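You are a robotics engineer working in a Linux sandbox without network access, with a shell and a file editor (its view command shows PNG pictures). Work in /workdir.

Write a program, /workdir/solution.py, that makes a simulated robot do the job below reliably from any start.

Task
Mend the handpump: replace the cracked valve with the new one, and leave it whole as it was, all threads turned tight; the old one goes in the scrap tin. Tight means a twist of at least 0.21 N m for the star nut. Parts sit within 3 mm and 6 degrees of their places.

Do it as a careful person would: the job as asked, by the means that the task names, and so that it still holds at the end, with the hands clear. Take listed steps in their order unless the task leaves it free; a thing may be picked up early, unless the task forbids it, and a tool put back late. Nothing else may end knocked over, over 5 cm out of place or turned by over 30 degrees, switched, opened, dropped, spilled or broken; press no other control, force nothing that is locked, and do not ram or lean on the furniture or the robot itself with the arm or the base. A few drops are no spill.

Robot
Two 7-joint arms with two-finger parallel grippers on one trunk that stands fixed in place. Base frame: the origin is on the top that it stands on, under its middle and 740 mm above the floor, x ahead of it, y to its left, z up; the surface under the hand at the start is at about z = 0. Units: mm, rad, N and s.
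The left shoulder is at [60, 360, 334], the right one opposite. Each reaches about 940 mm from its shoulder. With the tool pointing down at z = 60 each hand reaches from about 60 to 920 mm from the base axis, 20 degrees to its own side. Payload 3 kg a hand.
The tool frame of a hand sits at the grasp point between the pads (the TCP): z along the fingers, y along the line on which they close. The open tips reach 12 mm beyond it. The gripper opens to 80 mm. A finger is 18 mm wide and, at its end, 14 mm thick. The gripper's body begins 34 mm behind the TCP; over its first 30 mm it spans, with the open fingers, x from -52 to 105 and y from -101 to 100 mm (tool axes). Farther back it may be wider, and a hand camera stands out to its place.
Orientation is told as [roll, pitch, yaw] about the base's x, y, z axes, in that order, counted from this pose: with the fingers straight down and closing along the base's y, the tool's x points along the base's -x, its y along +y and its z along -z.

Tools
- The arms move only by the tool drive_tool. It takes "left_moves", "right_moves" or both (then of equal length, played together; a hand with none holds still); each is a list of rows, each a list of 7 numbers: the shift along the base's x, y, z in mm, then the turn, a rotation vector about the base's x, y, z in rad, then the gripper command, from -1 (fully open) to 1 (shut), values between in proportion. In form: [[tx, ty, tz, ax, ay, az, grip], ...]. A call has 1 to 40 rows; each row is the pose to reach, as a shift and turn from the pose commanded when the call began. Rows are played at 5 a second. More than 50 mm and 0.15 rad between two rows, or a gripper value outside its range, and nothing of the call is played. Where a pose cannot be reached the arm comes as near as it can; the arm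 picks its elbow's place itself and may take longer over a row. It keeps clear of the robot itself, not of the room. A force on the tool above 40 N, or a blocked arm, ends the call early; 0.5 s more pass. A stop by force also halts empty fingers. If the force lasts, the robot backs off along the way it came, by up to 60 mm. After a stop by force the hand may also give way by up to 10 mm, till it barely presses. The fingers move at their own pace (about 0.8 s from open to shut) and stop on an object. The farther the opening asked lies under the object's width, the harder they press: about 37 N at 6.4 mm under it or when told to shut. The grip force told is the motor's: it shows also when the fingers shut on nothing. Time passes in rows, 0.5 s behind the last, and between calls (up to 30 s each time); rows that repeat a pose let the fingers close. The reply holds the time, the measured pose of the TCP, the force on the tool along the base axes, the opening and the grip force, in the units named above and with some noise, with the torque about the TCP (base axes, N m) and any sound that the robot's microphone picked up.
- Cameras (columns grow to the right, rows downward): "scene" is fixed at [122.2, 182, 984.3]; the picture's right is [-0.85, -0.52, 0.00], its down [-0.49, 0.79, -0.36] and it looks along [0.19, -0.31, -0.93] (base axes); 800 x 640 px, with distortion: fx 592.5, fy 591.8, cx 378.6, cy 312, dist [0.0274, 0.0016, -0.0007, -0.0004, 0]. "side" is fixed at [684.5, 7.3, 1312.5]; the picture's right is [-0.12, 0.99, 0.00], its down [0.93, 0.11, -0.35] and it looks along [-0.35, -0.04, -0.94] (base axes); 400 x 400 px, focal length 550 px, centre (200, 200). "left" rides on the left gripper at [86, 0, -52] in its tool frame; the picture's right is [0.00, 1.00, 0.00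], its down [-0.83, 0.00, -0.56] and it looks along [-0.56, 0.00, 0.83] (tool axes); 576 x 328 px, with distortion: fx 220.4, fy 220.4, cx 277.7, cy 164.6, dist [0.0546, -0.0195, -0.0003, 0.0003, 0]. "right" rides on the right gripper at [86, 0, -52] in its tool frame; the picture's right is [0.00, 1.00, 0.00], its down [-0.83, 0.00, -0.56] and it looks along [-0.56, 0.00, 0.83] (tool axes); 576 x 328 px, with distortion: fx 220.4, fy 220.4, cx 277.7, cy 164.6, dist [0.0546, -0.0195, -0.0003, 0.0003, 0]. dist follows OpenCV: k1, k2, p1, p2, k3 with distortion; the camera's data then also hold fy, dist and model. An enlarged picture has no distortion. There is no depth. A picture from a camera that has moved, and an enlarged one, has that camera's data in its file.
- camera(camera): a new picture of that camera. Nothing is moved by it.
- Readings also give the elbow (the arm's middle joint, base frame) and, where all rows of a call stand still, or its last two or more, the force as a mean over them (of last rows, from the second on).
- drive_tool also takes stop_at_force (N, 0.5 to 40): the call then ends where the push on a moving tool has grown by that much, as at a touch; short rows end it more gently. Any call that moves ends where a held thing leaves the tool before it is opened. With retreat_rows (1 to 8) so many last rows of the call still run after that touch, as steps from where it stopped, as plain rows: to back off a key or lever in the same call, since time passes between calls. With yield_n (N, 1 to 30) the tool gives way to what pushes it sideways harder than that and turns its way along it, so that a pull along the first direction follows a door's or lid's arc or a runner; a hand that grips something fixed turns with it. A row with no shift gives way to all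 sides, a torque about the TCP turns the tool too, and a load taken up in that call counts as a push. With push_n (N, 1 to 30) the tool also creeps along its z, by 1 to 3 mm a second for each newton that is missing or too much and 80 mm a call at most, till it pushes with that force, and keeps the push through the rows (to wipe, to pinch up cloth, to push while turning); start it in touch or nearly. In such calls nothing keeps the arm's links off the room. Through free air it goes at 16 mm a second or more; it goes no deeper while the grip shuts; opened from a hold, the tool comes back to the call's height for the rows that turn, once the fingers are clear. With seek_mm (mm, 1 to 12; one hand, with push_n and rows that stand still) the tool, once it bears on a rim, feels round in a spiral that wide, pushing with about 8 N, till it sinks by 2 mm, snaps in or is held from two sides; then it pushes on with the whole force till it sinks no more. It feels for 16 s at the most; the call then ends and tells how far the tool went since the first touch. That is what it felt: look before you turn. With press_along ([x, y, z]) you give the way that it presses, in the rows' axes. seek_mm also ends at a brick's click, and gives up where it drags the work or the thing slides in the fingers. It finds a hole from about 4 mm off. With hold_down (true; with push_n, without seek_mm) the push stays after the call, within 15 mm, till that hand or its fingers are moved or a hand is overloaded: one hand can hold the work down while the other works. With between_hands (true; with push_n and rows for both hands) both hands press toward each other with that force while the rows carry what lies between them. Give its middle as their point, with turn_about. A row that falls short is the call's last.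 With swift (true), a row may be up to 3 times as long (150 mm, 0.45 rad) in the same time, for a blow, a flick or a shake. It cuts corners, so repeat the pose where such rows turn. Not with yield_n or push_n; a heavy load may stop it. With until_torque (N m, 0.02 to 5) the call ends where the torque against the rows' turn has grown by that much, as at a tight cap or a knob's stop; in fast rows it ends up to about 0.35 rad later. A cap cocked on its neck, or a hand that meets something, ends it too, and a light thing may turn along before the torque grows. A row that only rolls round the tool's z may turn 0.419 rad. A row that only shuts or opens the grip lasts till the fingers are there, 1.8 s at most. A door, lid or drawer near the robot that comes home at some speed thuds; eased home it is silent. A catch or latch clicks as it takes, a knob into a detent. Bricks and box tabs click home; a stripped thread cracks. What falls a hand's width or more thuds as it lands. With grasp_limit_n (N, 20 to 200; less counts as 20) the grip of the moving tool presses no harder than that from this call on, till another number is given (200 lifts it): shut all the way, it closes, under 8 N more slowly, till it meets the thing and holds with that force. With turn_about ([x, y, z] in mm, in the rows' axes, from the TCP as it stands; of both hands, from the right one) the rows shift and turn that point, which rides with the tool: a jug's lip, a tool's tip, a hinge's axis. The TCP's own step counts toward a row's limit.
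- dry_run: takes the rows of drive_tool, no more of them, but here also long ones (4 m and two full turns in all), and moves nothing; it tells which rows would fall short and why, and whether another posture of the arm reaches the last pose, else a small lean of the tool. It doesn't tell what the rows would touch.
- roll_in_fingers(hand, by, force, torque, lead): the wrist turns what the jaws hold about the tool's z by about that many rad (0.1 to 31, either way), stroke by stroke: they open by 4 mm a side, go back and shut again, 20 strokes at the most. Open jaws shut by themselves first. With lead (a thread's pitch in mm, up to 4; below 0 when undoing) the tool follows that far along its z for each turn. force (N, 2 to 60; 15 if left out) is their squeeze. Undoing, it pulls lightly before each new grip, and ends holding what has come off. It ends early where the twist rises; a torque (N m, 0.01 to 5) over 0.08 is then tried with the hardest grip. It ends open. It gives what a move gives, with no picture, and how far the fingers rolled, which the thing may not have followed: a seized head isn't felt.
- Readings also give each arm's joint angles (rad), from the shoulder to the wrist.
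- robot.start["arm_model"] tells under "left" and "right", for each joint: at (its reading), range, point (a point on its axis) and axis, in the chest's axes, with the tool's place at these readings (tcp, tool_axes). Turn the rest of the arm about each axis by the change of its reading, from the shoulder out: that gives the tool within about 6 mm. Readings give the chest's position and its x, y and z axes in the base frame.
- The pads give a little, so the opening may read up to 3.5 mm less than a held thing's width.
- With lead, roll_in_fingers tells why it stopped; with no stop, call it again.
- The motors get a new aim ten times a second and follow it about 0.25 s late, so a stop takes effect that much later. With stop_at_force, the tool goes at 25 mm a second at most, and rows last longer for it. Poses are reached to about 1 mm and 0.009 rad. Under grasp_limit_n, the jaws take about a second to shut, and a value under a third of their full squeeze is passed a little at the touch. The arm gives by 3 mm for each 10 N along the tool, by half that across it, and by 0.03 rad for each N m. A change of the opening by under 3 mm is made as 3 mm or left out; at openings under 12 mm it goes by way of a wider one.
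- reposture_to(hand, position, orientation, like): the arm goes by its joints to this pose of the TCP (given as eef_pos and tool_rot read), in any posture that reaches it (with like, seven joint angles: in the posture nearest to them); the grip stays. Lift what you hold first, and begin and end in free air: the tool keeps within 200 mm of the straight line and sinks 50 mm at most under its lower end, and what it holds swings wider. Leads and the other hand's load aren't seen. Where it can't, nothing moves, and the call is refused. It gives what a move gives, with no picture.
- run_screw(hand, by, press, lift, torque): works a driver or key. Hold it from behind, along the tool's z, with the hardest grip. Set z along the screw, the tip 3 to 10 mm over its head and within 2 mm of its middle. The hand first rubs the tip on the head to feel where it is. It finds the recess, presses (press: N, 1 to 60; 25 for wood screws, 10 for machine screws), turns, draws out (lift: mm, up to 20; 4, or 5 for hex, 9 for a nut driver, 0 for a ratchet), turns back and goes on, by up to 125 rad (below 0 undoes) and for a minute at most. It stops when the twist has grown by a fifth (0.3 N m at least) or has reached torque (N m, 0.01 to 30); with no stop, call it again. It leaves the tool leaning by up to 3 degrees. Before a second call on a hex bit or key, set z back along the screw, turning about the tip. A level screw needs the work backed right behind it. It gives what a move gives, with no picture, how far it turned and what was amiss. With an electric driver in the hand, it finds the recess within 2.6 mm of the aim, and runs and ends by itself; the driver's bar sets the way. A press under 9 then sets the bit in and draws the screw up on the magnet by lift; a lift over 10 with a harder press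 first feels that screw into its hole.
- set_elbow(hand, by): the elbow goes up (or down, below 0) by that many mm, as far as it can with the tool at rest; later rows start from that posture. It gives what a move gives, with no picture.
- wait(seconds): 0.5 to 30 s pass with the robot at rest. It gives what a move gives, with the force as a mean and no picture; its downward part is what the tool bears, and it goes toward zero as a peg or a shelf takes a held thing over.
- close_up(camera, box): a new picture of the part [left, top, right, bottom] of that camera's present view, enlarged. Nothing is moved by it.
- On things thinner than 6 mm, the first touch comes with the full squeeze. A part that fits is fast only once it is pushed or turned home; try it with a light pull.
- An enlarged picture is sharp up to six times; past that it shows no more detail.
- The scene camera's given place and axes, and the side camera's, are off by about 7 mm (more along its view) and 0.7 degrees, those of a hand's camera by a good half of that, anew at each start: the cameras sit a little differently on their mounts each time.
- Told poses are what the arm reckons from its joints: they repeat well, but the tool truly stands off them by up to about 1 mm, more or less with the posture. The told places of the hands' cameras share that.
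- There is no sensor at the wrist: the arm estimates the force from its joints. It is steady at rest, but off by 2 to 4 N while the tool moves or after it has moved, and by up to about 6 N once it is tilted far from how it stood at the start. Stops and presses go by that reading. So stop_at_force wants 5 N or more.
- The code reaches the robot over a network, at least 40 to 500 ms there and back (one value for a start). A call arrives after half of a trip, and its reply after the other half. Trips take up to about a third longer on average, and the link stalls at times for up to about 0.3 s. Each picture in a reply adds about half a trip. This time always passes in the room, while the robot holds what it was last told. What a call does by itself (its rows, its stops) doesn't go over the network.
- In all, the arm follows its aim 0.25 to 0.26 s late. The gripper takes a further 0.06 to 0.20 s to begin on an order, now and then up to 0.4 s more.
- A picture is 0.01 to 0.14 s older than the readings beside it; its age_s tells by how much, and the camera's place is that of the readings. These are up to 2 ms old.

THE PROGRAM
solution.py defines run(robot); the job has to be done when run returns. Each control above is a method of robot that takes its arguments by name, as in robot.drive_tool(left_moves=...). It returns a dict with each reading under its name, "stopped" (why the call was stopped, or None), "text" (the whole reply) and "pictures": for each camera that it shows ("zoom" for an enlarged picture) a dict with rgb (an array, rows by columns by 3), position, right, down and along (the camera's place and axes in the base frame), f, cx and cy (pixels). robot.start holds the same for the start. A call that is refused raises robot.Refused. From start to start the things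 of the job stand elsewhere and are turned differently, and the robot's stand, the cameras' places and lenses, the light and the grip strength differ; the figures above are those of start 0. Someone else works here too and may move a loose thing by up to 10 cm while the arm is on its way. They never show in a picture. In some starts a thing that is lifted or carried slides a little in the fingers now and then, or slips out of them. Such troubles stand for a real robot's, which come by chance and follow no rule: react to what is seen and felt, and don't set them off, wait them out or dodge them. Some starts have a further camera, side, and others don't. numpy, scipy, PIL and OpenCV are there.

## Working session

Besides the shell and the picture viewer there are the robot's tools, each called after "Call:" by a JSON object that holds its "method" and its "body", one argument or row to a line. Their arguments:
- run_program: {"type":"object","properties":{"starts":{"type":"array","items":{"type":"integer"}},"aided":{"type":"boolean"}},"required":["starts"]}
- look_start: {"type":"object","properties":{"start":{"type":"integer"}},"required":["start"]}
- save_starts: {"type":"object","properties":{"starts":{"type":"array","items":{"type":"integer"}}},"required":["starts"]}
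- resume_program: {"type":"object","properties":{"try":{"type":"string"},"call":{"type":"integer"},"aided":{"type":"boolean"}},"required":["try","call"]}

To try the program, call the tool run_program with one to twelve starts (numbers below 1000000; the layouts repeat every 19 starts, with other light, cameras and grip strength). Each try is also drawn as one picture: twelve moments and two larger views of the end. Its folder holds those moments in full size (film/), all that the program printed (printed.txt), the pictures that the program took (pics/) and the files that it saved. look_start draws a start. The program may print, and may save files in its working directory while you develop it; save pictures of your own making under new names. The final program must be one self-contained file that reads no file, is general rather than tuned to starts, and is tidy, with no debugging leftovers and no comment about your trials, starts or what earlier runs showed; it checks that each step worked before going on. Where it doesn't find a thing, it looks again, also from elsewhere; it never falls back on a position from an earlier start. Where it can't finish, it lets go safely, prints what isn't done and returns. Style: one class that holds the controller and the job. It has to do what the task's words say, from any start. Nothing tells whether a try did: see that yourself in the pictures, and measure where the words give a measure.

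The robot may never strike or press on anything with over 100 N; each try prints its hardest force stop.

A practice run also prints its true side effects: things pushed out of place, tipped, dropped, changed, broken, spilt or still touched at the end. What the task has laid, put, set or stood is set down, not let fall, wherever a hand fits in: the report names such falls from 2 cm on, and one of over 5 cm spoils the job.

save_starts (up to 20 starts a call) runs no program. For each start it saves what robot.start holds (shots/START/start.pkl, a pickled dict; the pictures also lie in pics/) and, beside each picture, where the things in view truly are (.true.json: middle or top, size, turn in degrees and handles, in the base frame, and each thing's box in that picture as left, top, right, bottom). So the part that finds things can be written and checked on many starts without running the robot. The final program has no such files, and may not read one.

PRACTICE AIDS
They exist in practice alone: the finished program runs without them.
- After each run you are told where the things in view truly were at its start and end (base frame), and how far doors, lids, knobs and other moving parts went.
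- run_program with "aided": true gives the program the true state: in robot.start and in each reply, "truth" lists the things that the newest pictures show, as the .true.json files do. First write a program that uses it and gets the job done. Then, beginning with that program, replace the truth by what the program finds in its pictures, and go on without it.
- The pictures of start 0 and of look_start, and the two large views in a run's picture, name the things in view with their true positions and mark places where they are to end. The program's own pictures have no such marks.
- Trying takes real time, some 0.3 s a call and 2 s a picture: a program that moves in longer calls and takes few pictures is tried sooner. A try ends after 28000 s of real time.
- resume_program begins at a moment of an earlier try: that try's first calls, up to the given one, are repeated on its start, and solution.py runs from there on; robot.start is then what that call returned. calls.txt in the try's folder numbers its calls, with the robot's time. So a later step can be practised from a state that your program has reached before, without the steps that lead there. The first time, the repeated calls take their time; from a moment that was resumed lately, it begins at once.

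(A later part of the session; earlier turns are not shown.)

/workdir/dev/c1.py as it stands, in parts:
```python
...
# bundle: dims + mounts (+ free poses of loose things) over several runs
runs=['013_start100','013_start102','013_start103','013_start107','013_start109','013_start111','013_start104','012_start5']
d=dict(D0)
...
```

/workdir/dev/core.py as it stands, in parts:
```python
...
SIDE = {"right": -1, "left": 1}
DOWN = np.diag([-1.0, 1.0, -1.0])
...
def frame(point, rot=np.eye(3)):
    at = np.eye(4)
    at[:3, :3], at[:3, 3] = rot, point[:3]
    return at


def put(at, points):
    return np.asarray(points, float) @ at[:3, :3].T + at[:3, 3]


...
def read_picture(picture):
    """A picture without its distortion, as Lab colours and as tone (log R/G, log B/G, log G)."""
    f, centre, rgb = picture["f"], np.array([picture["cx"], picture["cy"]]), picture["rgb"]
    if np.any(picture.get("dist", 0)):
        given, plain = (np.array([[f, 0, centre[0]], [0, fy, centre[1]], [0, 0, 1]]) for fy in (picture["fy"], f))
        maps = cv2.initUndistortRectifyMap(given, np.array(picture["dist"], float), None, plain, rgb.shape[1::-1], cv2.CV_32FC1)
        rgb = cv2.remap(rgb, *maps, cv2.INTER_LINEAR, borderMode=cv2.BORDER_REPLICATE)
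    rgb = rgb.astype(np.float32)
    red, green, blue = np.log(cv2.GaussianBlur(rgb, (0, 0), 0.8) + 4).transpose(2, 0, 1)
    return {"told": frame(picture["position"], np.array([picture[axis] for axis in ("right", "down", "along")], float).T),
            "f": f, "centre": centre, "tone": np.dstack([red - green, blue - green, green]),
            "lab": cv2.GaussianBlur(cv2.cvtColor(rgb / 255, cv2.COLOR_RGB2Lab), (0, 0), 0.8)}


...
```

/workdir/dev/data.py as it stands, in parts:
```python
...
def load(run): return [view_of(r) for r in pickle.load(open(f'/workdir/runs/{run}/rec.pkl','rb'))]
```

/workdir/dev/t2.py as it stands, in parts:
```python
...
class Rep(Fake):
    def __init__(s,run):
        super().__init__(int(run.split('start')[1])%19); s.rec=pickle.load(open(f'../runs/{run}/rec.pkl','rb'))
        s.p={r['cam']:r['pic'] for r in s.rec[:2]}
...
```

Call:
{"method": "run_program", "body": {
  "starts": [0,1,2,3,4,5,6,7,8,9,10,11],
  "aided": true
}}

```text
start 0: the program ran to its end; ended at 9 s after 7 calls; force stops 0; side effects: none; picture: runs/014_start0/film.png
truly, at the start (base frame, mm): new valve middle [228.0, 130.0, 11.0], turned -91.0 degrees; pump barrel middle [358.0, -50.0, 122.0], turned -90.0 degrees; star nut middle [378.0, 22.0, 72.0], turned -90.0 degrees; star nut middle [378.0, -122.0, 72.0], turned -90.0 degrees; cracked valve middle [378.0, -50.0, 61.0], turned -90.0 degrees; pump scrap top [314.0, -205.0, 4.0], turned 117.0 degrees; leaflet middle [615.0, 0.0, 133.0], turned -90.0 degrees; scrap tin middle [314.0, -205.0, 15.0], turned 117.0 degrees
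truly, at the end (base frame, mm): new valve middle [228.0, 130.0, 11.0], turned -91.0 degrees; pump barrel middle [358.0, -50.0, 122.0], turned -90.0 degrees; star nut middle [378.0, 22.0, 72.0], turned -90.0 degrees; star nut middle [378.0, -122.0, 72.0], turned -90.0 degrees; cracked valve middle [378.0, -50.0, 61.0], turned -90.0 degrees; pump scrap top [314.0, -205.0, 4.0], turned 117.0 degrees; scrap tin middle [314.0, -205.0, 15.0], turned 117.0 degrees

start 1: the program ran to its end; ended at 9 s after 7 calls; force stops 0; side effects: none; picture: runs/014_start1/film.png
truly, at the start (base frame, mm): new valve middle [275.0, 189.0, 11.0], turned 95.0 degrees; pump barrel middle [258.0, 50.0, 122.0], turned -90.0 degrees; star nut middle [278.0, 122.0, 72.0], turned -90.0 degrees; star nut middle [278.0, -22.0, 72.0], turned -90.0 degrees; cracked valve middle [278.0, 50.0, 61.0], turned -90.0 degrees; pump scrap top [251.0, -158.0, 4.0], turned -3.0 degrees; leaflet middle [542.0, -10.0, 133.0], turned -85.0 degrees; twine spool middle [598.0, 590.0, 36.0], turned -90.0 degrees; scrap tin middle [251.0, -158.0, 15.0], turned -3.0 degrees
truly, at the end (base frame, mm): new valve middle [275.0, 189.0, 11.0], turned 95.0 degrees; pump barrel middle [258.0, 50.0, 122.0], turned -90.0 degrees; star nut middle [278.0, 122.0, 72.0], turned -90.0 degrees; star nut middle [278.0, -22.0, 72.0], turned -90.0 degrees; cracked valve middle [278.0, 50.0, 61.0], turned -90.0 degrees; pump scrap top [251.0, -158.0, 4.0], turned -3.0 degrees; scrap tin middle [251.0, -158.0, 15.0], turned -3.0 degrees; clay pot middle [578.0, -510.0, 43.0], turned -90.0 degrees; leaflet middle [542.0, -10.0, 133.0], turned -85.0 degrees

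start 2: the program ran to its end; ended at 8 s after 7 calls; force stops 0; side effects: none; picture: runs/014_start2/film.png
truly, at the start (base frame, mm): new valve middle [43.0, 207.0, 11.0], turned -123.0 degrees; pump barrel middle [259.0, 50.0, 122.0], turned -90.0 degrees; star nut middle [278.0, 122.0, 72.0], turned -90.0 degrees; star nut middle [278.0, -22.0, 72.0], turned -90.0 degrees; pump scrap top [250.0, -150.0, 4.0], turned 158.0 degrees; leaflet middle [527.0, 95.0, 133.0], turned -100.0 degrees; scrap tin middle [250.0, -150.0, 15.0], turned 158.0 degrees; clay pot middle [578.0, -510.0, 43.0], turned -90.0 degrees
truly, at the end (base frame, mm): new valve middle [43.0, 207.0, 11.0], turned -123.0 degrees; pump barrel middle [259.0, 50.0, 122.0], turned -90.0 degrees; star nut middle [278.0, 122.0, 72.0], turned -90.0 degrees; star nut middle [278.0, -22.0, 72.0], turned -90.0 degrees; pump scrap top [250.0, -150.0, 4.0], turned 158.0 degrees; leaflet middle [527.0, 95.0, 133.0], turned -100.0 degrees; scrap tin middle [250.0, -150.0, 15.0], turned 158.0 degrees

start 3: the program ran to its end; ended at 8 s after 7 calls; force stops 0; side effects: none; picture: runs/014_start3/film.png
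truly, at the start (base frame, mm): new valve middle [209.0, 155.0, 11.0], turned 101.0 degrees; pump barrel middle [358.0, 100.0, 122.0], turned -90.0 degrees; star nut middle [378.0, 172.0, 72.0], turned -90.0 degrees; star nut middle [378.0, 28.0, 72.0], turned -90.0 degrees; cracked valve middle [378.0, 100.0, 61.0], turned -90.0 degrees; pump scrap top [373.0, -108.0, 4.0], turned 34.0 degrees; leaflet middle [655.0, -31.0, 133.0], turned -95.0 degrees; scrap tin middle [373.0, -108.0, 15.0], turned 34.0 degrees; twine spool middle [698.0, 640.0, 36.0], turned -90.0 degrees
truly, at the end (base frame, mm): new valve middle [209.0, 155.0, 11.0], turned 101.0 degrees; pump barrel middle [358.0, 100.0, 122.0], turned -90.0 degrees; star nut middle [378.0, 172.0, 72.0], turned -90.0 degrees; star nut middle [378.0, 28.0, 72.0], turned -90.0 degrees; cracked valve middle [378.0, 100.0, 61.0], turned -90.0 degrees; pump scrap top [373.0, -108.0, 4.0], turned 34.0 degrees; scrap tin middle [373.0, -108.0, 15.0], turned 34.0 degrees

start 4: the program ran to its end; ended at 9 s after 7 calls; force stops 0; side effects: none; picture: runs/014_start4/film.png
truly, at the start (base frame, mm): new valve middle [152.0, 251.0, 11.0], turned 152.0 degrees; pump barrel middle [358.0, 50.0, 122.0], turned -90.0 degrees; star nut middle [378.0, 122.0, 72.0], turned -90.0 degrees; star nut middle [378.0, -22.0, 72.0], turned -90.0 degrees; pump scrap top [348.0, -165.0, 4.0], turned -68.0 degrees; leaflet middle [617.0, 188.0, 133.0], turned -101.0 degrees; twine spool middle [698.0, 590.0, 36.0], turned -90.0 degrees
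truly, at the end (base frame, mm): new valve middle [152.0, 251.0, 11.0], turned 152.0 degrees; pump barrel middle [358.0, 50.0, 122.0], turned -90.0 degrees; star nut middle [378.0, 122.0, 72.0], turned -90.0 degrees; star nut middle [378.0, -22.0, 72.0], turned -90.0 degrees; pump scrap top [348.0, -165.0, 4.0], turned -68.0 degrees; scrap tin middle [348.0, -165.0, 15.0], turned -68.0 degrees; leaflet middle [617.0, 188.0, 133.0], turned -101.0 degrees

start 5: the program ran to its end; ended at 10 s after 7 calls; force stops 0; side effects: none; picture: runs/014_start5/film.png
truly, at the start (base frame, mm): new valve middle [284.0, 216.0, 11.0], turned -25.0 degrees; pump barrel middle [308.0, 0.0, 122.0], turned -90.0 degrees; star nut middle [328.0, 72.0, 72.0], turned -90.0 degrees; star nut middle [328.0, -72.0, 72.0], turned -90.0 degrees; pump scrap top [379.0, -169.0, 4.0], turned -66.0 degrees; leaflet middle [578.0, -112.0, 133.0], turned -93.0 degrees; scrap tin middle [379.0, -169.0, 15.0], turned -66.0 degrees; clay pot middle [628.0, -560.0, 43.0], turned -90.0 degrees
truly, at the end (base frame, mm): new valve middle [284.0, 216.0, 11.0], turned -25.0 degrees; pump barrel middle [308.0, 0.0, 122.0], turned -90.0 degrees; star nut middle [328.0, 72.0, 72.0], turned -90.0 degrees; star nut middle [328.0, -72.0, 72.0], turned -90.0 degrees; pump scrap top [379.0, -169.0, 4.0], turned -66.0 degrees; scrap tin middle [379.0, -169.0, 15.0], turned -66.0 degrees; leaflet middle [578.0, -112.0, 133.0], turned -93.0 degrees

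start 6: the program ran to its end; ended at 9 s after 7 calls; force stops 0; side effects: none; picture: runs/014_start6/film.png
truly, at the start (base frame, mm): new valve middle [195.0, 169.0, 11.0], turned 12.0 degrees; pump barrel middle [258.0, 0.0, 122.0], turned -90.0 degrees; star nut middle [278.0, 72.0, 72.0], turned -90.0 degrees; star nut middle [278.0, -72.0, 72.0], turned -90.0 degrees; cracked valve middle [278.0, 0.0, 61.0], turned -90.0 degrees; pump scrap top [268.0, -186.0, 4.0], turned 174.0 degrees; leaflet middle [490.0, -115.0, 133.0], turned -80.0 degrees; scrap tin middle [268.0, -186.0, 15.0], turned 174.0 degrees; twine spool middle [598.0, 540.0, 36.0], turned -90.0 degrees
truly, at the end (base frame, mm): new valve middle [195.0, 169.0, 11.0], turned 12.0 degrees; pump barrel middle [258.0, 0.0, 122.0], turned -90.0 degrees; star nut middle [278.0, 72.0, 72.0], turned -90.0 degrees; star nut middle [278.0, -72.0, 72.0], turned -90.0 degrees; cracked valve middle [278.0, 0.0, 61.0], turned -90.0 degrees; pump scrap top [268.0, -186.0, 4.0], turned 174.0 degrees; leaflet middle [490.0, -115.0, 133.0], turned -80.0 degrees; scrap tin middle [268.0, -186.0, 15.0], turned 174.0 degrees; clay pot middle [578.0, -560.0, 43.0], turned -90.0 degrees; twine spool middle [598.0, 540.0, 36.0], turned -90.0 degrees

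start 7: the program ran to its end; ended at 8 s after 7 calls; force stops 0; side effects: none; picture: runs/014_start7/film.png
truly, at the start (base frame, mm): new valve middle [387.0, 225.0, 11.0], turned 63.0 degrees; pump barrel middle [358.0, -50.0, 122.0], turned -90.0 degrees; star nut middle [378.0, 22.0, 72.0], turned -90.0 degrees; star nut middle [378.0, -122.0, 72.0], turned -90.0 degrees; pump scrap top [276.0, -214.0, 4.0], turned 167.0 degrees; leaflet middle [603.0, -82.0, 133.0], turned -85.0 degrees; scrap tin middle [276.0, -214.0, 15.0], turned 167.0 degrees; twine spool middle [698.0, 490.0, 36.0], turned -90.0 degrees
truly, at the end (base frame, mm): new valve middle [387.0, 225.0, 11.0], turned 63.0 degrees; pump barrel middle [358.0, -50.0, 122.0], turned -90.0 degrees; star nut middle [378.0, 22.0, 72.0], turned -90.0 degrees; star nut middle [378.0, -122.0, 72.0], turned -90.0 degrees; pump scrap top [276.0, -214.0, 4.0], turned 167.0 degrees; scrap tin middle [276.0, -214.0, 15.0], turned 167.0 degrees; leaflet middle [603.0, -82.0, 133.0], turned -85.0 degrees

start 8: the program ran to its end; ended at 8 s after 7 calls; force stops 0; side effects: none; picture: runs/014_start8/film.png
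truly, at the start (base frame, mm): new valve middle [247.0, 265.0, 11.0], turned 166.0 degrees; pump barrel middle [309.0, 100.0, 122.0], turned -90.0 degrees; star nut middle [328.0, 172.0, 72.0], turned -90.0 degrees; star nut middle [328.0, 28.0, 72.0], turned -90.0 degrees; cracked valve middle [328.0, 100.0, 61.0], turned -90.0 degrees; pump scrap top [302.0, -85.0, 4.0], turned -75.0 degrees; leaflet middle [576.0, 148.0, 133.0], turned -95.0 degrees; twine spool middle [648.0, 640.0, 36.0], turned -90.0 degrees
truly, at the end (base frame, mm): new valve middle [247.0, 265.0, 11.0], turned 166.0 degrees; pump barrel middle [309.0, 100.0, 122.0], turned -90.0 degrees; star nut middle [328.0, 172.0, 72.0], turned -90.0 degrees; star nut middle [328.0, 28.0, 72.0], turned -90.0 degrees; cracked valve middle [328.0, 100.0, 61.0], turned -90.0 degrees; pump scrap top [302.0, -85.0, 4.0], turned -75.0 degrees; leaflet middle [576.0, 148.0, 133.0], turned -95.0 degrees; scrap tin middle [302.0, -85.0, 15.0], turned -75.0 degrees

start 9: the program ran to its end; ended at 10 s after 7 calls; force stops 0; side effects: none; picture: runs/014_start9/film.png
truly, at the start (base frame, mm): new valve middle [336.0, 233.0, 11.0], turned 161.0 degrees; pump barrel middle [358.0, 0.0, 122.0], turned -90.0 degrees; star nut middle [378.0, 72.0, 72.0], turned -90.0 degrees; star nut middle [378.0, -72.0, 72.0], turned -90.0 degrees; pump scrap top [316.0, -182.0, 4.0], turned -99.0 degrees; leaflet middle [587.0, 10.0, 133.0], turned -96.0 degrees; clay pot middle [678.0, -560.0, 43.0], turned -90.0 degrees
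truly, at the end (base frame, mm): new valve middle [336.0, 233.0, 11.0], turned 161.0 degrees; pump barrel middle [358.0, 0.0, 122.0], turned -90.0 degrees; star nut middle [378.0, 72.0, 72.0], turned -90.0 degrees; star nut middle [378.0, -72.0, 72.0], turned -90.0 degrees; pump scrap top [316.0, -182.0, 4.0], turned -99.0 degrees; scrap tin middle [316.0, -182.0, 15.0], turned -99.0 degrees; leaflet middle [587.0, 10.0, 133.0], turned -96.0 degrees

start 10: the program ran to its end; ended at 9 s after 7 calls; force stops 0; side effects: none; picture: runs/014_start10/film.png
truly, at the start (base frame, mm): new valve middle [233.0, 226.0, 11.0], turned -139.0 degrees; pump barrel middle [258.0, 50.0, 122.0], turned -90.0 degrees; star nut middle [278.0, 122.0, 72.0], turned -90.0 degrees; star nut middle [278.0, -22.0, 72.0], turned -90.0 degrees; cracked valve middle [278.0, 50.0, 61.0], turned -90.0 degrees; pump scrap top [281.0, -228.0, 4.0], turned -127.0 degrees; leaflet middle [486.0, 110.0, 133.0], turned -92.0 degrees; twine spool middle [598.0, 590.0, 36.0], turned -90.0 degrees; clay pot middle [578.0, -510.0, 43.0], turned -90.0 degrees; scrap tin middle [281.0, -228.0, 15.0], turned -127.0 degrees
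truly, at the end (base frame, mm): new valve middle [233.0, 226.0, 11.0], turned -139.0 degrees; pump barrel middle [258.0, 50.0, 122.0], turned -90.0 degrees; star nut middle [278.0, 122.0, 72.0], turned -90.0 degrees; star nut middle [278.0, -22.0, 72.0], turned -90.0 degrees; cracked valve middle [278.0, 50.0, 61.0], turned -90.0 degrees; pump scrap top [281.0, -228.0, 4.0], turned -127.0 degrees; leaflet middle [486.0, 110.0, 133.0], turned -92.0 degrees; scrap tin middle [281.0, -228.0, 15.0], turned -127.0 degrees; clay pot middle [578.0, -510.0, 43.0], turned -90.0 degrees

start 11: the program ran to its end; ended at 10 s after 7 calls; force stops 0; side effects: none; picture: runs/014_start11/film.png
truly, at the start (base frame, mm): new valve middle [287.0, 167.0, 11.0], turned -10.0 degrees; pump barrel middle [359.0, 50.0, 122.0], turned -90.0 degrees; star nut middle [378.0, 122.0, 72.0], turned -90.0 degrees; star nut middle [378.0, -22.0, 72.0], turned -90.0 degrees; cracked valve middle [378.0, 50.0, 61.0], turned -90.0 degrees; pump scrap top [291.0, -135.0, 4.0], turned -77.0 degrees; leaflet middle [600.0, -6.0, 133.0], turned -95.0 degrees; scrap tin middle [291.0, -135.0, 15.0], turned -77.0 degrees; clay pot middle [678.0, -510.0, 43.0], turned -90.0 degrees
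truly, at the end (base frame, mm): new valve middle [287.0, 167.0, 11.0], turned -10.0 degrees; pump barrel middle [359.0, 50.0, 122.0], turned -90.0 degrees; star nut middle [378.0, 122.0, 72.0], turned -90.0 degrees; star nut middle [378.0, -22.0, 72.0], turned -90.0 degrees; cracked valve middle [378.0, 50.0, 61.0], turned -90.0 degrees; pump scrap top [291.0, -135.0, 4.0], turned -77.0 degrees; scrap tin middle [291.0, -135.0, 15.0], turned -77.0 degrees; leaflet middle [600.0, -6.0, 133.0], turned -95.0 degrees
```

```bash
cd /workdir && grep -v '^$' runs/014_start0/printed.txt
```

```text
#3 t2 travel right [ 380. -300.  345.] [90.  0.] via []
#5 t5 travel left [380. 300. 345.] [-90.   0.] via []
FAILED Traceback (most recent call last):
  File "solution.py", line 1368, in run
    script(job)
    ~~~~~~^^^^^
  File "solution.py", line 1359, in script
    job.survey()
    ~~~~~~~~~~^^
  File "solution.py", line 767, in survey
    self.overview = next(self.lookouts())
                    ~~~~^^^^^^^^^^^^^^^^^
  File "solution.py", line 729, in lookouts
    yield [self.view(hand) for hand in hands]
           ~~~~~~~~~^^^^^^
  File "solution.py", line 1265, in view
    view = super().view(hand, point, radius)
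  File "solution.py", line 611, in view
    tool=self.tool(hand), fingers=fingers(self.gap(hand)))
         ~~~~~~~~~^^^^^^
  File "solution.py", line 459, in tool
    return frame(self.now[hand + "_eef_pos"], Rotation.from_euler("xyz", self.now[hand + "_tool_rot"]).as_matrix() @ DOWN)
                 ~~~~~~~~^^^^^^^^^^^^^^^^^^^
KeyError: 'right_eef_pos'
#7 t8 end
```

```bash
cd /workdir/dev && python - <<'E'
import pickle,numpy as np
from core import *
for n in (0,1,2,3,1040):
    st=pickle.load(open(f'../shots/{n}/start.pkl','rb'))
    for h in SIDE:
        tool=frame(st[h+'_eef_pos'],Rotation.from_euler('xyz',st[h+'_tool_rot']).as_matrix()@DOWN)
        rel=np.linalg.inv(tool)@read_picture(st['pictures'][h])['told']; print(n,h,rel[:3,3].round(2),rel[:3,2].round(4))
rec=pickle.load(open('../runs/013_start100/rec.pkl','rb'))
for r in rec[4:30]:
    if r['tool'] is None: continue
    rel=np.linalg.inv(frame(*r['tool']))@read_picture(r['pic'])['told']; print(r['tag'],rel[:3,3].round(2),rel[:3,2].round(4))
E
grep -n "def snap" -A22 v1.py
```

```text
0 right [ 85.7   -0.74 -52.5 ] [-5.621e-01  6.000e-04  8.270e-01]
0 left [ 87.6   0.  -51.4] [-5.627e-01  5.000e-04  8.267e-01]
1 right [ 86.6    0.79 -52.2 ] [-0.563   0.002   0.8265]
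1 left [ 85.7   -0.63 -51.2 ] [-0.5633  0.0011  0.8263]
2 right [ 86.6    1.03 -52.1 ] [-0.562   0.0014  0.8272]
2 left [ 85.6   -0.67 -51.17] [-0.5623  0.0014  0.8269]
3 right [ 85.8  -0.5 -52.2] [-0.5613  0.0013  0.8276]
3 left [ 87.2   0.2 -51.4] [-0.5607  0.0019  0.8281]
1040 right [ 8.710e+01 -8.000e-02 -5.257e+01] [-0.5607  0.0021  0.828 ]
1040 left [ 85.2    0.63 -51.27] [-5.607e-01 -1.000e-04  8.280e-01]
nut far [ 85.83  -0.38 -52.28] [-0.5639 -0.0021  0.8258]
nut far zoom [ 86.04  -0.43 -52.32] [-0.5647 -0.0027  0.8252]
nut near zoom [ 8.538e+01 -1.000e-02 -5.191e+01] [-0.5602  0.001   0.8284]
nut gripped [ 85.14   0.47 -51.91] [-0.5626 -0.0013  0.8267]
nut off [ 85.45  -0.77 -51.84] [-5.621e-01  1.000e-04  8.272e-01]
right nut carried [ 85.14  -0.13 -51.91] [-5.621e-01  5.000e-04  8.271e-01]
right nut parked [ 85.24  -0.18 -52.18] [-5.618e-01  1.000e-04  8.273e-01]
nut far [ 85.7    0.78 -50.91] [-0.5641 -0.0012  0.8257]
nut far zoom [ 85.81   0.75 -50.83] [-0.5644 -0.0009  0.8256]
nut near zoom [ 86.37   1.26 -50.82] [-5.642e-01  5.000e-04  8.256e-01]
nut gripped [ 86.2    1.31 -50.97] [-5.633e-01 -7.000e-04  8.263e-01]
nut off [ 8.524e+01  1.000e-02 -5.041e+01] [-0.5623 -0.0017  0.8269]
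left nut carried [ 8.562e+01  8.000e-02 -5.093e+01] [-0.5636 -0.0012  0.8261]
left nut parked [ 85.7    0.48 -50.52] [-5.635e-01  2.000e-04  8.262e-01]
barrel far [ 85.9    0.59 -52.38] [-0.5616  0.0031  0.8275]
barrel near [ 86.1    1.14 -52.58] [-5.614e-01 -2.000e-04  8.275e-01]
barrel gripped [ 86.4    1.   -52.27] [-0.5619 -0.0009  0.8272]
barrel lifted [ 86.4    1.2  -52.18] [-0.5623 -0.0012  0.8269]
barrel carried [ 85.9    1.4  -52.27] [-5.612e-01 -6.000e-04  8.276e-01]
barrel parked [ 85.9    1.17 -52.2 ] [-0.5627 -0.001   0.8267]
old valve far [ 85.35   0.98 -50.85] [-0.5629 -0.0012  0.8266]
old valve near [ 85.11   0.71 -50.8 ] [-5.634e-01 -5.000e-04  8.262e-01]
old valve gripped [ 85.18   0.63 -50.9 ] [-5.637e-01  2.000e-04  8.260e-01]
old valve lifted [ 85.42   0.77 -51.  ] [-5.638e-01 -1.000e-04  8.259e-01]
old valve over [ 85.51   0.4  -50.77] [-0.5622 -0.0012  0.8269]
255:    def snap(self, cam, tag, point=None, radius=None):
256-        if point is None:
257-            r = self.robot.camera(camera=cam)
258-            pic = r["pictures"][cam]
259-        else:
260-            p, rot = self.tool(cam)
261-            c = rot.T @ (np.asarray(point[:3]) - p) - [86, 0, -52]
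262-            depth = c @ [-0.563, 0, 0.826]
263-            u, v, s = 277.7 + 220.4 * c[1] / depth, 164.6 + 220.4 * (c @ [-0.826, 0, -0.563]) / depth, 220.4 * radius / depth
264-            s = min(max(s, 28), 160)
265-            u, v = np.clip(u, s * 1.756, 576 - s * 1.756), np.clip(v, s, 328 - s)
266-            r = self.robot.close_up(camera=cam, box=[int(u - s * 1.756), int(v - s), int(u + s * 1.756), int(v + s)])
267-            pic = r["pictures"]["zoom"]
268-        self.rec.append(dict(tag=tag, cam=cam, pic=pic, truth=r.get("truth"), point=point, time=self.now["time"], where={k: v.copy() for k, v in self.where.items()},
269-                             tool=self.tool(cam) if cam in SIDE else None, gap=self.gap(cam) if cam in SIDE else None))
270-        return r.get("truth") or []
271-
272-    def true_place(self, truth, name, near=None):
273-        kind = {"left nut": "star nut", "right nut": "star nut", "old valve": "cracked valve", "barrel": "pump barrel", "tin": "pump scrap"}.get(name, name)
274-        found = [t for t in truth if t["name"] == kind]
275-        if not found:
276-            return None
277-        t = min(found, key=lambda t: 0 if near is None else np.hypot(*(np.array(t.get("centre", t.get("top"))[:2]) - near[:2])))
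```

```bash
cd /workdir/dev && python - <<'E'
import pickle,numpy as np
from core import *
np.set_printoptions(suppress=True,linewidth=150)
for run in ('013_start100','013_start104'):
  rec=pickle.load(open(f'../runs/{run}/rec.pkl','rb'))
  for h in SIDE:
    for r in rec[::2]:
      if r['tool'] is None or r['cam']!=h: continue
      T=frame(*r['tool']); C=read_picture(r['pic'])['told']
      print(h,'%-20s'%r['tag'],T[:3,3].round(),np.degrees(np.arctan2(-T[0,1],T[1,1])).round(),(C[:3,3]-put(T,[86,0,-52])).round(2))
E
```

```text
right nut far              [327. -72. 206.] 105.0 [0.34 0.22 0.31]
right nut near zoom        [327. -75. 127.] 75.0 [0.17 0.58 0.18]
right nut off              [330. -74. 103.] 135.0 [0.14 0.94 0.08]
right right nut parked     [ 460. -382.   61.] 90.0 [0.18 0.61 0.48]
right barrel far           [327.  -0. 286.] -0.0 [0.1  0.59 0.37]
right barrel gripped       [328.   0. 176.] -0.0 [-0.4   1.    0.27]
right barrel carried       [ 440. -540.  147.] -0.0 [0.1  1.4  0.27]
right new valve near       [284. 216.  64.] 120.0 [0.22 0.44 0.14]
right new valve lifted     [284. 216.  65.] 120.0 [0.12 0.54 0.04]
right new valve carried    [328.  -0. 139.] 120.0 [0.12 0.94 0.34]
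right barrel far           [ 440. -541.  232.] 0.0 [-0.3   1.43  0.33]
right barrel gripped       [ 440. -539.  122.] 0.0 [-0.1   0.86  0.57]
right barrel over          [327.   0. 203.] 0.0 [0.01 0.75 0.34]
right right nut far        [ 460. -382.  127.] 90.0 [-0.12  0.44  0.58]
right right nut gripped    [ 460. -381.   17.] 90.0 [ 0.08  0.71 -0.22]
right nut over stud        [330. -73.  97.] 135.0 [0.29 0.34 0.08]
left survey               [380. 300. 345.] -90.0 [ 0.19 -0.81 -0.76]
left nut far zoom         [328.  72. 206.] -105.0 [ 0.63 -0.57 -1.12]
left nut gripped          [330.  73.  81.] -135.0 [ 0.75 -1.1  -1.02]
left left nut carried     [440. 142.  41.] -90.0 [ 0.08 -0.79 -0.82]
left old valve near       [328.  -0. 114.] -105.0 [ 0.46 -1.05 -1.2 ]
left old valve lifted     [328.   1. 114.] -105.0 [ 0.59 -0.76 -1.  ]
left old valve carried    [ 379. -169.   91.] -105.0 [ 0.29 -0.76 -1.3 ]
left left nut far         [439. 142. 127.] -90.0 [ 1.54 -0.81 -1.32]
left left nut gripped     [440. 141.  17.] -90.0 [ 0.38 -0.91 -1.02]
left nut over stud        [328.  74.  96.] -75.0 [ 0.26 -1.01 -1.22]
right nut far              [377. -72. 206.] 105.0 [-0.07  0.2  -0.27]
right nut near zoom        [378. -74. 127.] 75.0 [-1.04 -0.44 -0.02]
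right nut off              [380. -73. 102.] 135.0 [-0.51 -0.63 -0.02]
right right nut parked     [ 459. -262.   62.] 90.0 [-0.06 -0.72  0.08]
right barrel far           [378.   1. 286.] -0.0 [-0.5  -0.58  0.07]
right barrel gripped       [377.   0. 176.] -0.0 [-1.   -0.3   0.27]
right barrel carried       [ 520. -400.  147.] 0.0 [-0.94  0.67 -0.14]
right new valve near       [335. 232.  64.] 105.0 [-1.03 -0.85 -0.13]
right new valve lifted     [334. 232.  64.] 105.0 [-0.33 -0.65  0.27]
right new valve carried    [377.   0. 139.] 105.0 [-0.15 -0.34  0.87]
right barrel far           [ 520. -400.  232.] -0.0 [-0.9   0.    0.07]
right barrel gripped       [ 520. -399.  122.] -0.0 [-1.09  0.04  0.34]
right barrel over          [378.  -0. 203.] -0.0 [-0.99 -0.03  0.44]
right right nut far        [ 460. -262.  127.] 90.0 [-0.76 -0.76  0.28]
right right nut gripped    [ 460. -262.   17.] 90.0 [-0.32 -0.59 -0.02]
right nut over stud        [380. -74.  97.] 135.0 [-0.58 -0.52  0.18]
left survey               [380. 300. 345.] -90.0 [ 0.22  1.2  -0.43]
left nut far zoom         [379.  72. 207.] -105.0 [ 0.29  1.1  -0.74]
left nut gripped          [380.  74.  81.] -135.0 [ 0.56  1.19 -0.92]
left left nut carried     [460. 262.  43.] -90.0 [-0.01  0.89 -1.22]
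left old valve near       [378.   0. 115.] -90.0 [ 0.55  0.76 -0.46]
left old valve lifted     [378.   0. 115.] -90.0 [ 0.55  0.96 -0.66]
left old valve carried    [ 315. -182.   92.] -165.0 [ 0.94  0.98 -0.33]
left left nut far         [460. 261. 127.] -90.0 [ 0.62  1.56 -0.82]
left left nut gripped     [460. 260.  16.] -90.0 [ 0.57  1.06 -0.42]
left nut over stud        [378.  75.  97.] -75.0 [ 0.24  1.18 -0.82]
```

```bash
cd /workdir/dev && python - <<'E'
import pickle,numpy as np,glob
from core import *
np.set_printoptions(suppress=True,linewidth=150)
for h in SIDE:
  A=[];b=[];rots=[]
  for f in sorted(glob.glob('../runs/013*/rec.pkl')):
    rec=[r for r in pickle.load(open(f,'rb')) if r['tool'] is not None and r['cam']==h]
    if len(rec)<10: continue
    a=[];d=[]
    for r in rec:
      p=r['pic']; T=frame(*r['tool']); C=frame(p['position'],np.array([p['right'],p['down'],p['along']]).T)
      a.append(T[:3,:3]); d.append(C[:3,3]-put(T,[86,0,-52])); rots.append(T[:3,:3].T@C[:3,:3])
    a=np.array(a);d=np.array(d); print(h,d.mean(0).round(2),d.std(0).round(2))
    A.append((a-a.mean(0)).reshape(-1,3)); b.append((d-d.mean(0)).ravel())
  print(h,np.linalg.lstsq(np.vstack(A),np.concatenate(b),rcond=None)[0].round(2)); print(np.mean(rots,0).round(4))
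E
```

```text
right [0.06 0.75 0.26] [0.34 0.32 0.21]
right [-0.71 -0.44  0.09] [0.35 0.32 0.23]
right [ 0.86 -0.12  0.22] [0.36 0.27 0.16]
right [ 0.01 -0.84  0.08] [0.34 0.3  0.29]
right [-0.69 -0.38  0.08] [0.37 0.35 0.37]
right [ 0.71 -0.85  0.14] [0.3  0.28 0.26]
right [0.12 0.6  0.09] [0.36 0.26 0.22]
right [-0.85  0.    0.12] [0.27 0.31 0.31]
right [0.24 0.42 0.11] [0.29 0.23 0.25]
right [-1.11 -0.12  0.19] [0.33 0.25 0.21]
right [-0.97 -0.21  0.11] [0.29 0.3  0.18]
right [0.42 0.03 0.19]
[[ 0.     -0.8269 -0.5624]
 [ 1.     -0.0001  0.0002]
 [-0.0002 -0.5624  0.8269]]
left [ 0.52 -0.93 -1.12] [0.31 0.23 0.17]
left [ 0.78  1.01 -0.72] [0.16 0.25 0.17]
left [-0.8  -0.43 -0.99] [0.18 0.16 0.17]
left [-0.62  1.01 -0.81] [0.26 0.27 0.3 ]
left [ 0.49  1.09 -0.71] [0.38 0.23 0.26]
left [-1.14  0.62 -0.91] [0.22 0.3  0.15]
left [ 0.3  -0.61 -0.84] [0.21 0.21 0.24]
left [ 0.   -0.63 -0.67] [0.33 0.23 0.17]
left [ 0.88  0.77 -0.84] [0.26 0.2  0.24]
left [ 0.41 -0.02  0.04]
[[ 0.0001 -0.8269 -0.5624]
 [ 1.      0.0001  0.0001]
 [ 0.     -0.5624  0.8269]]
```

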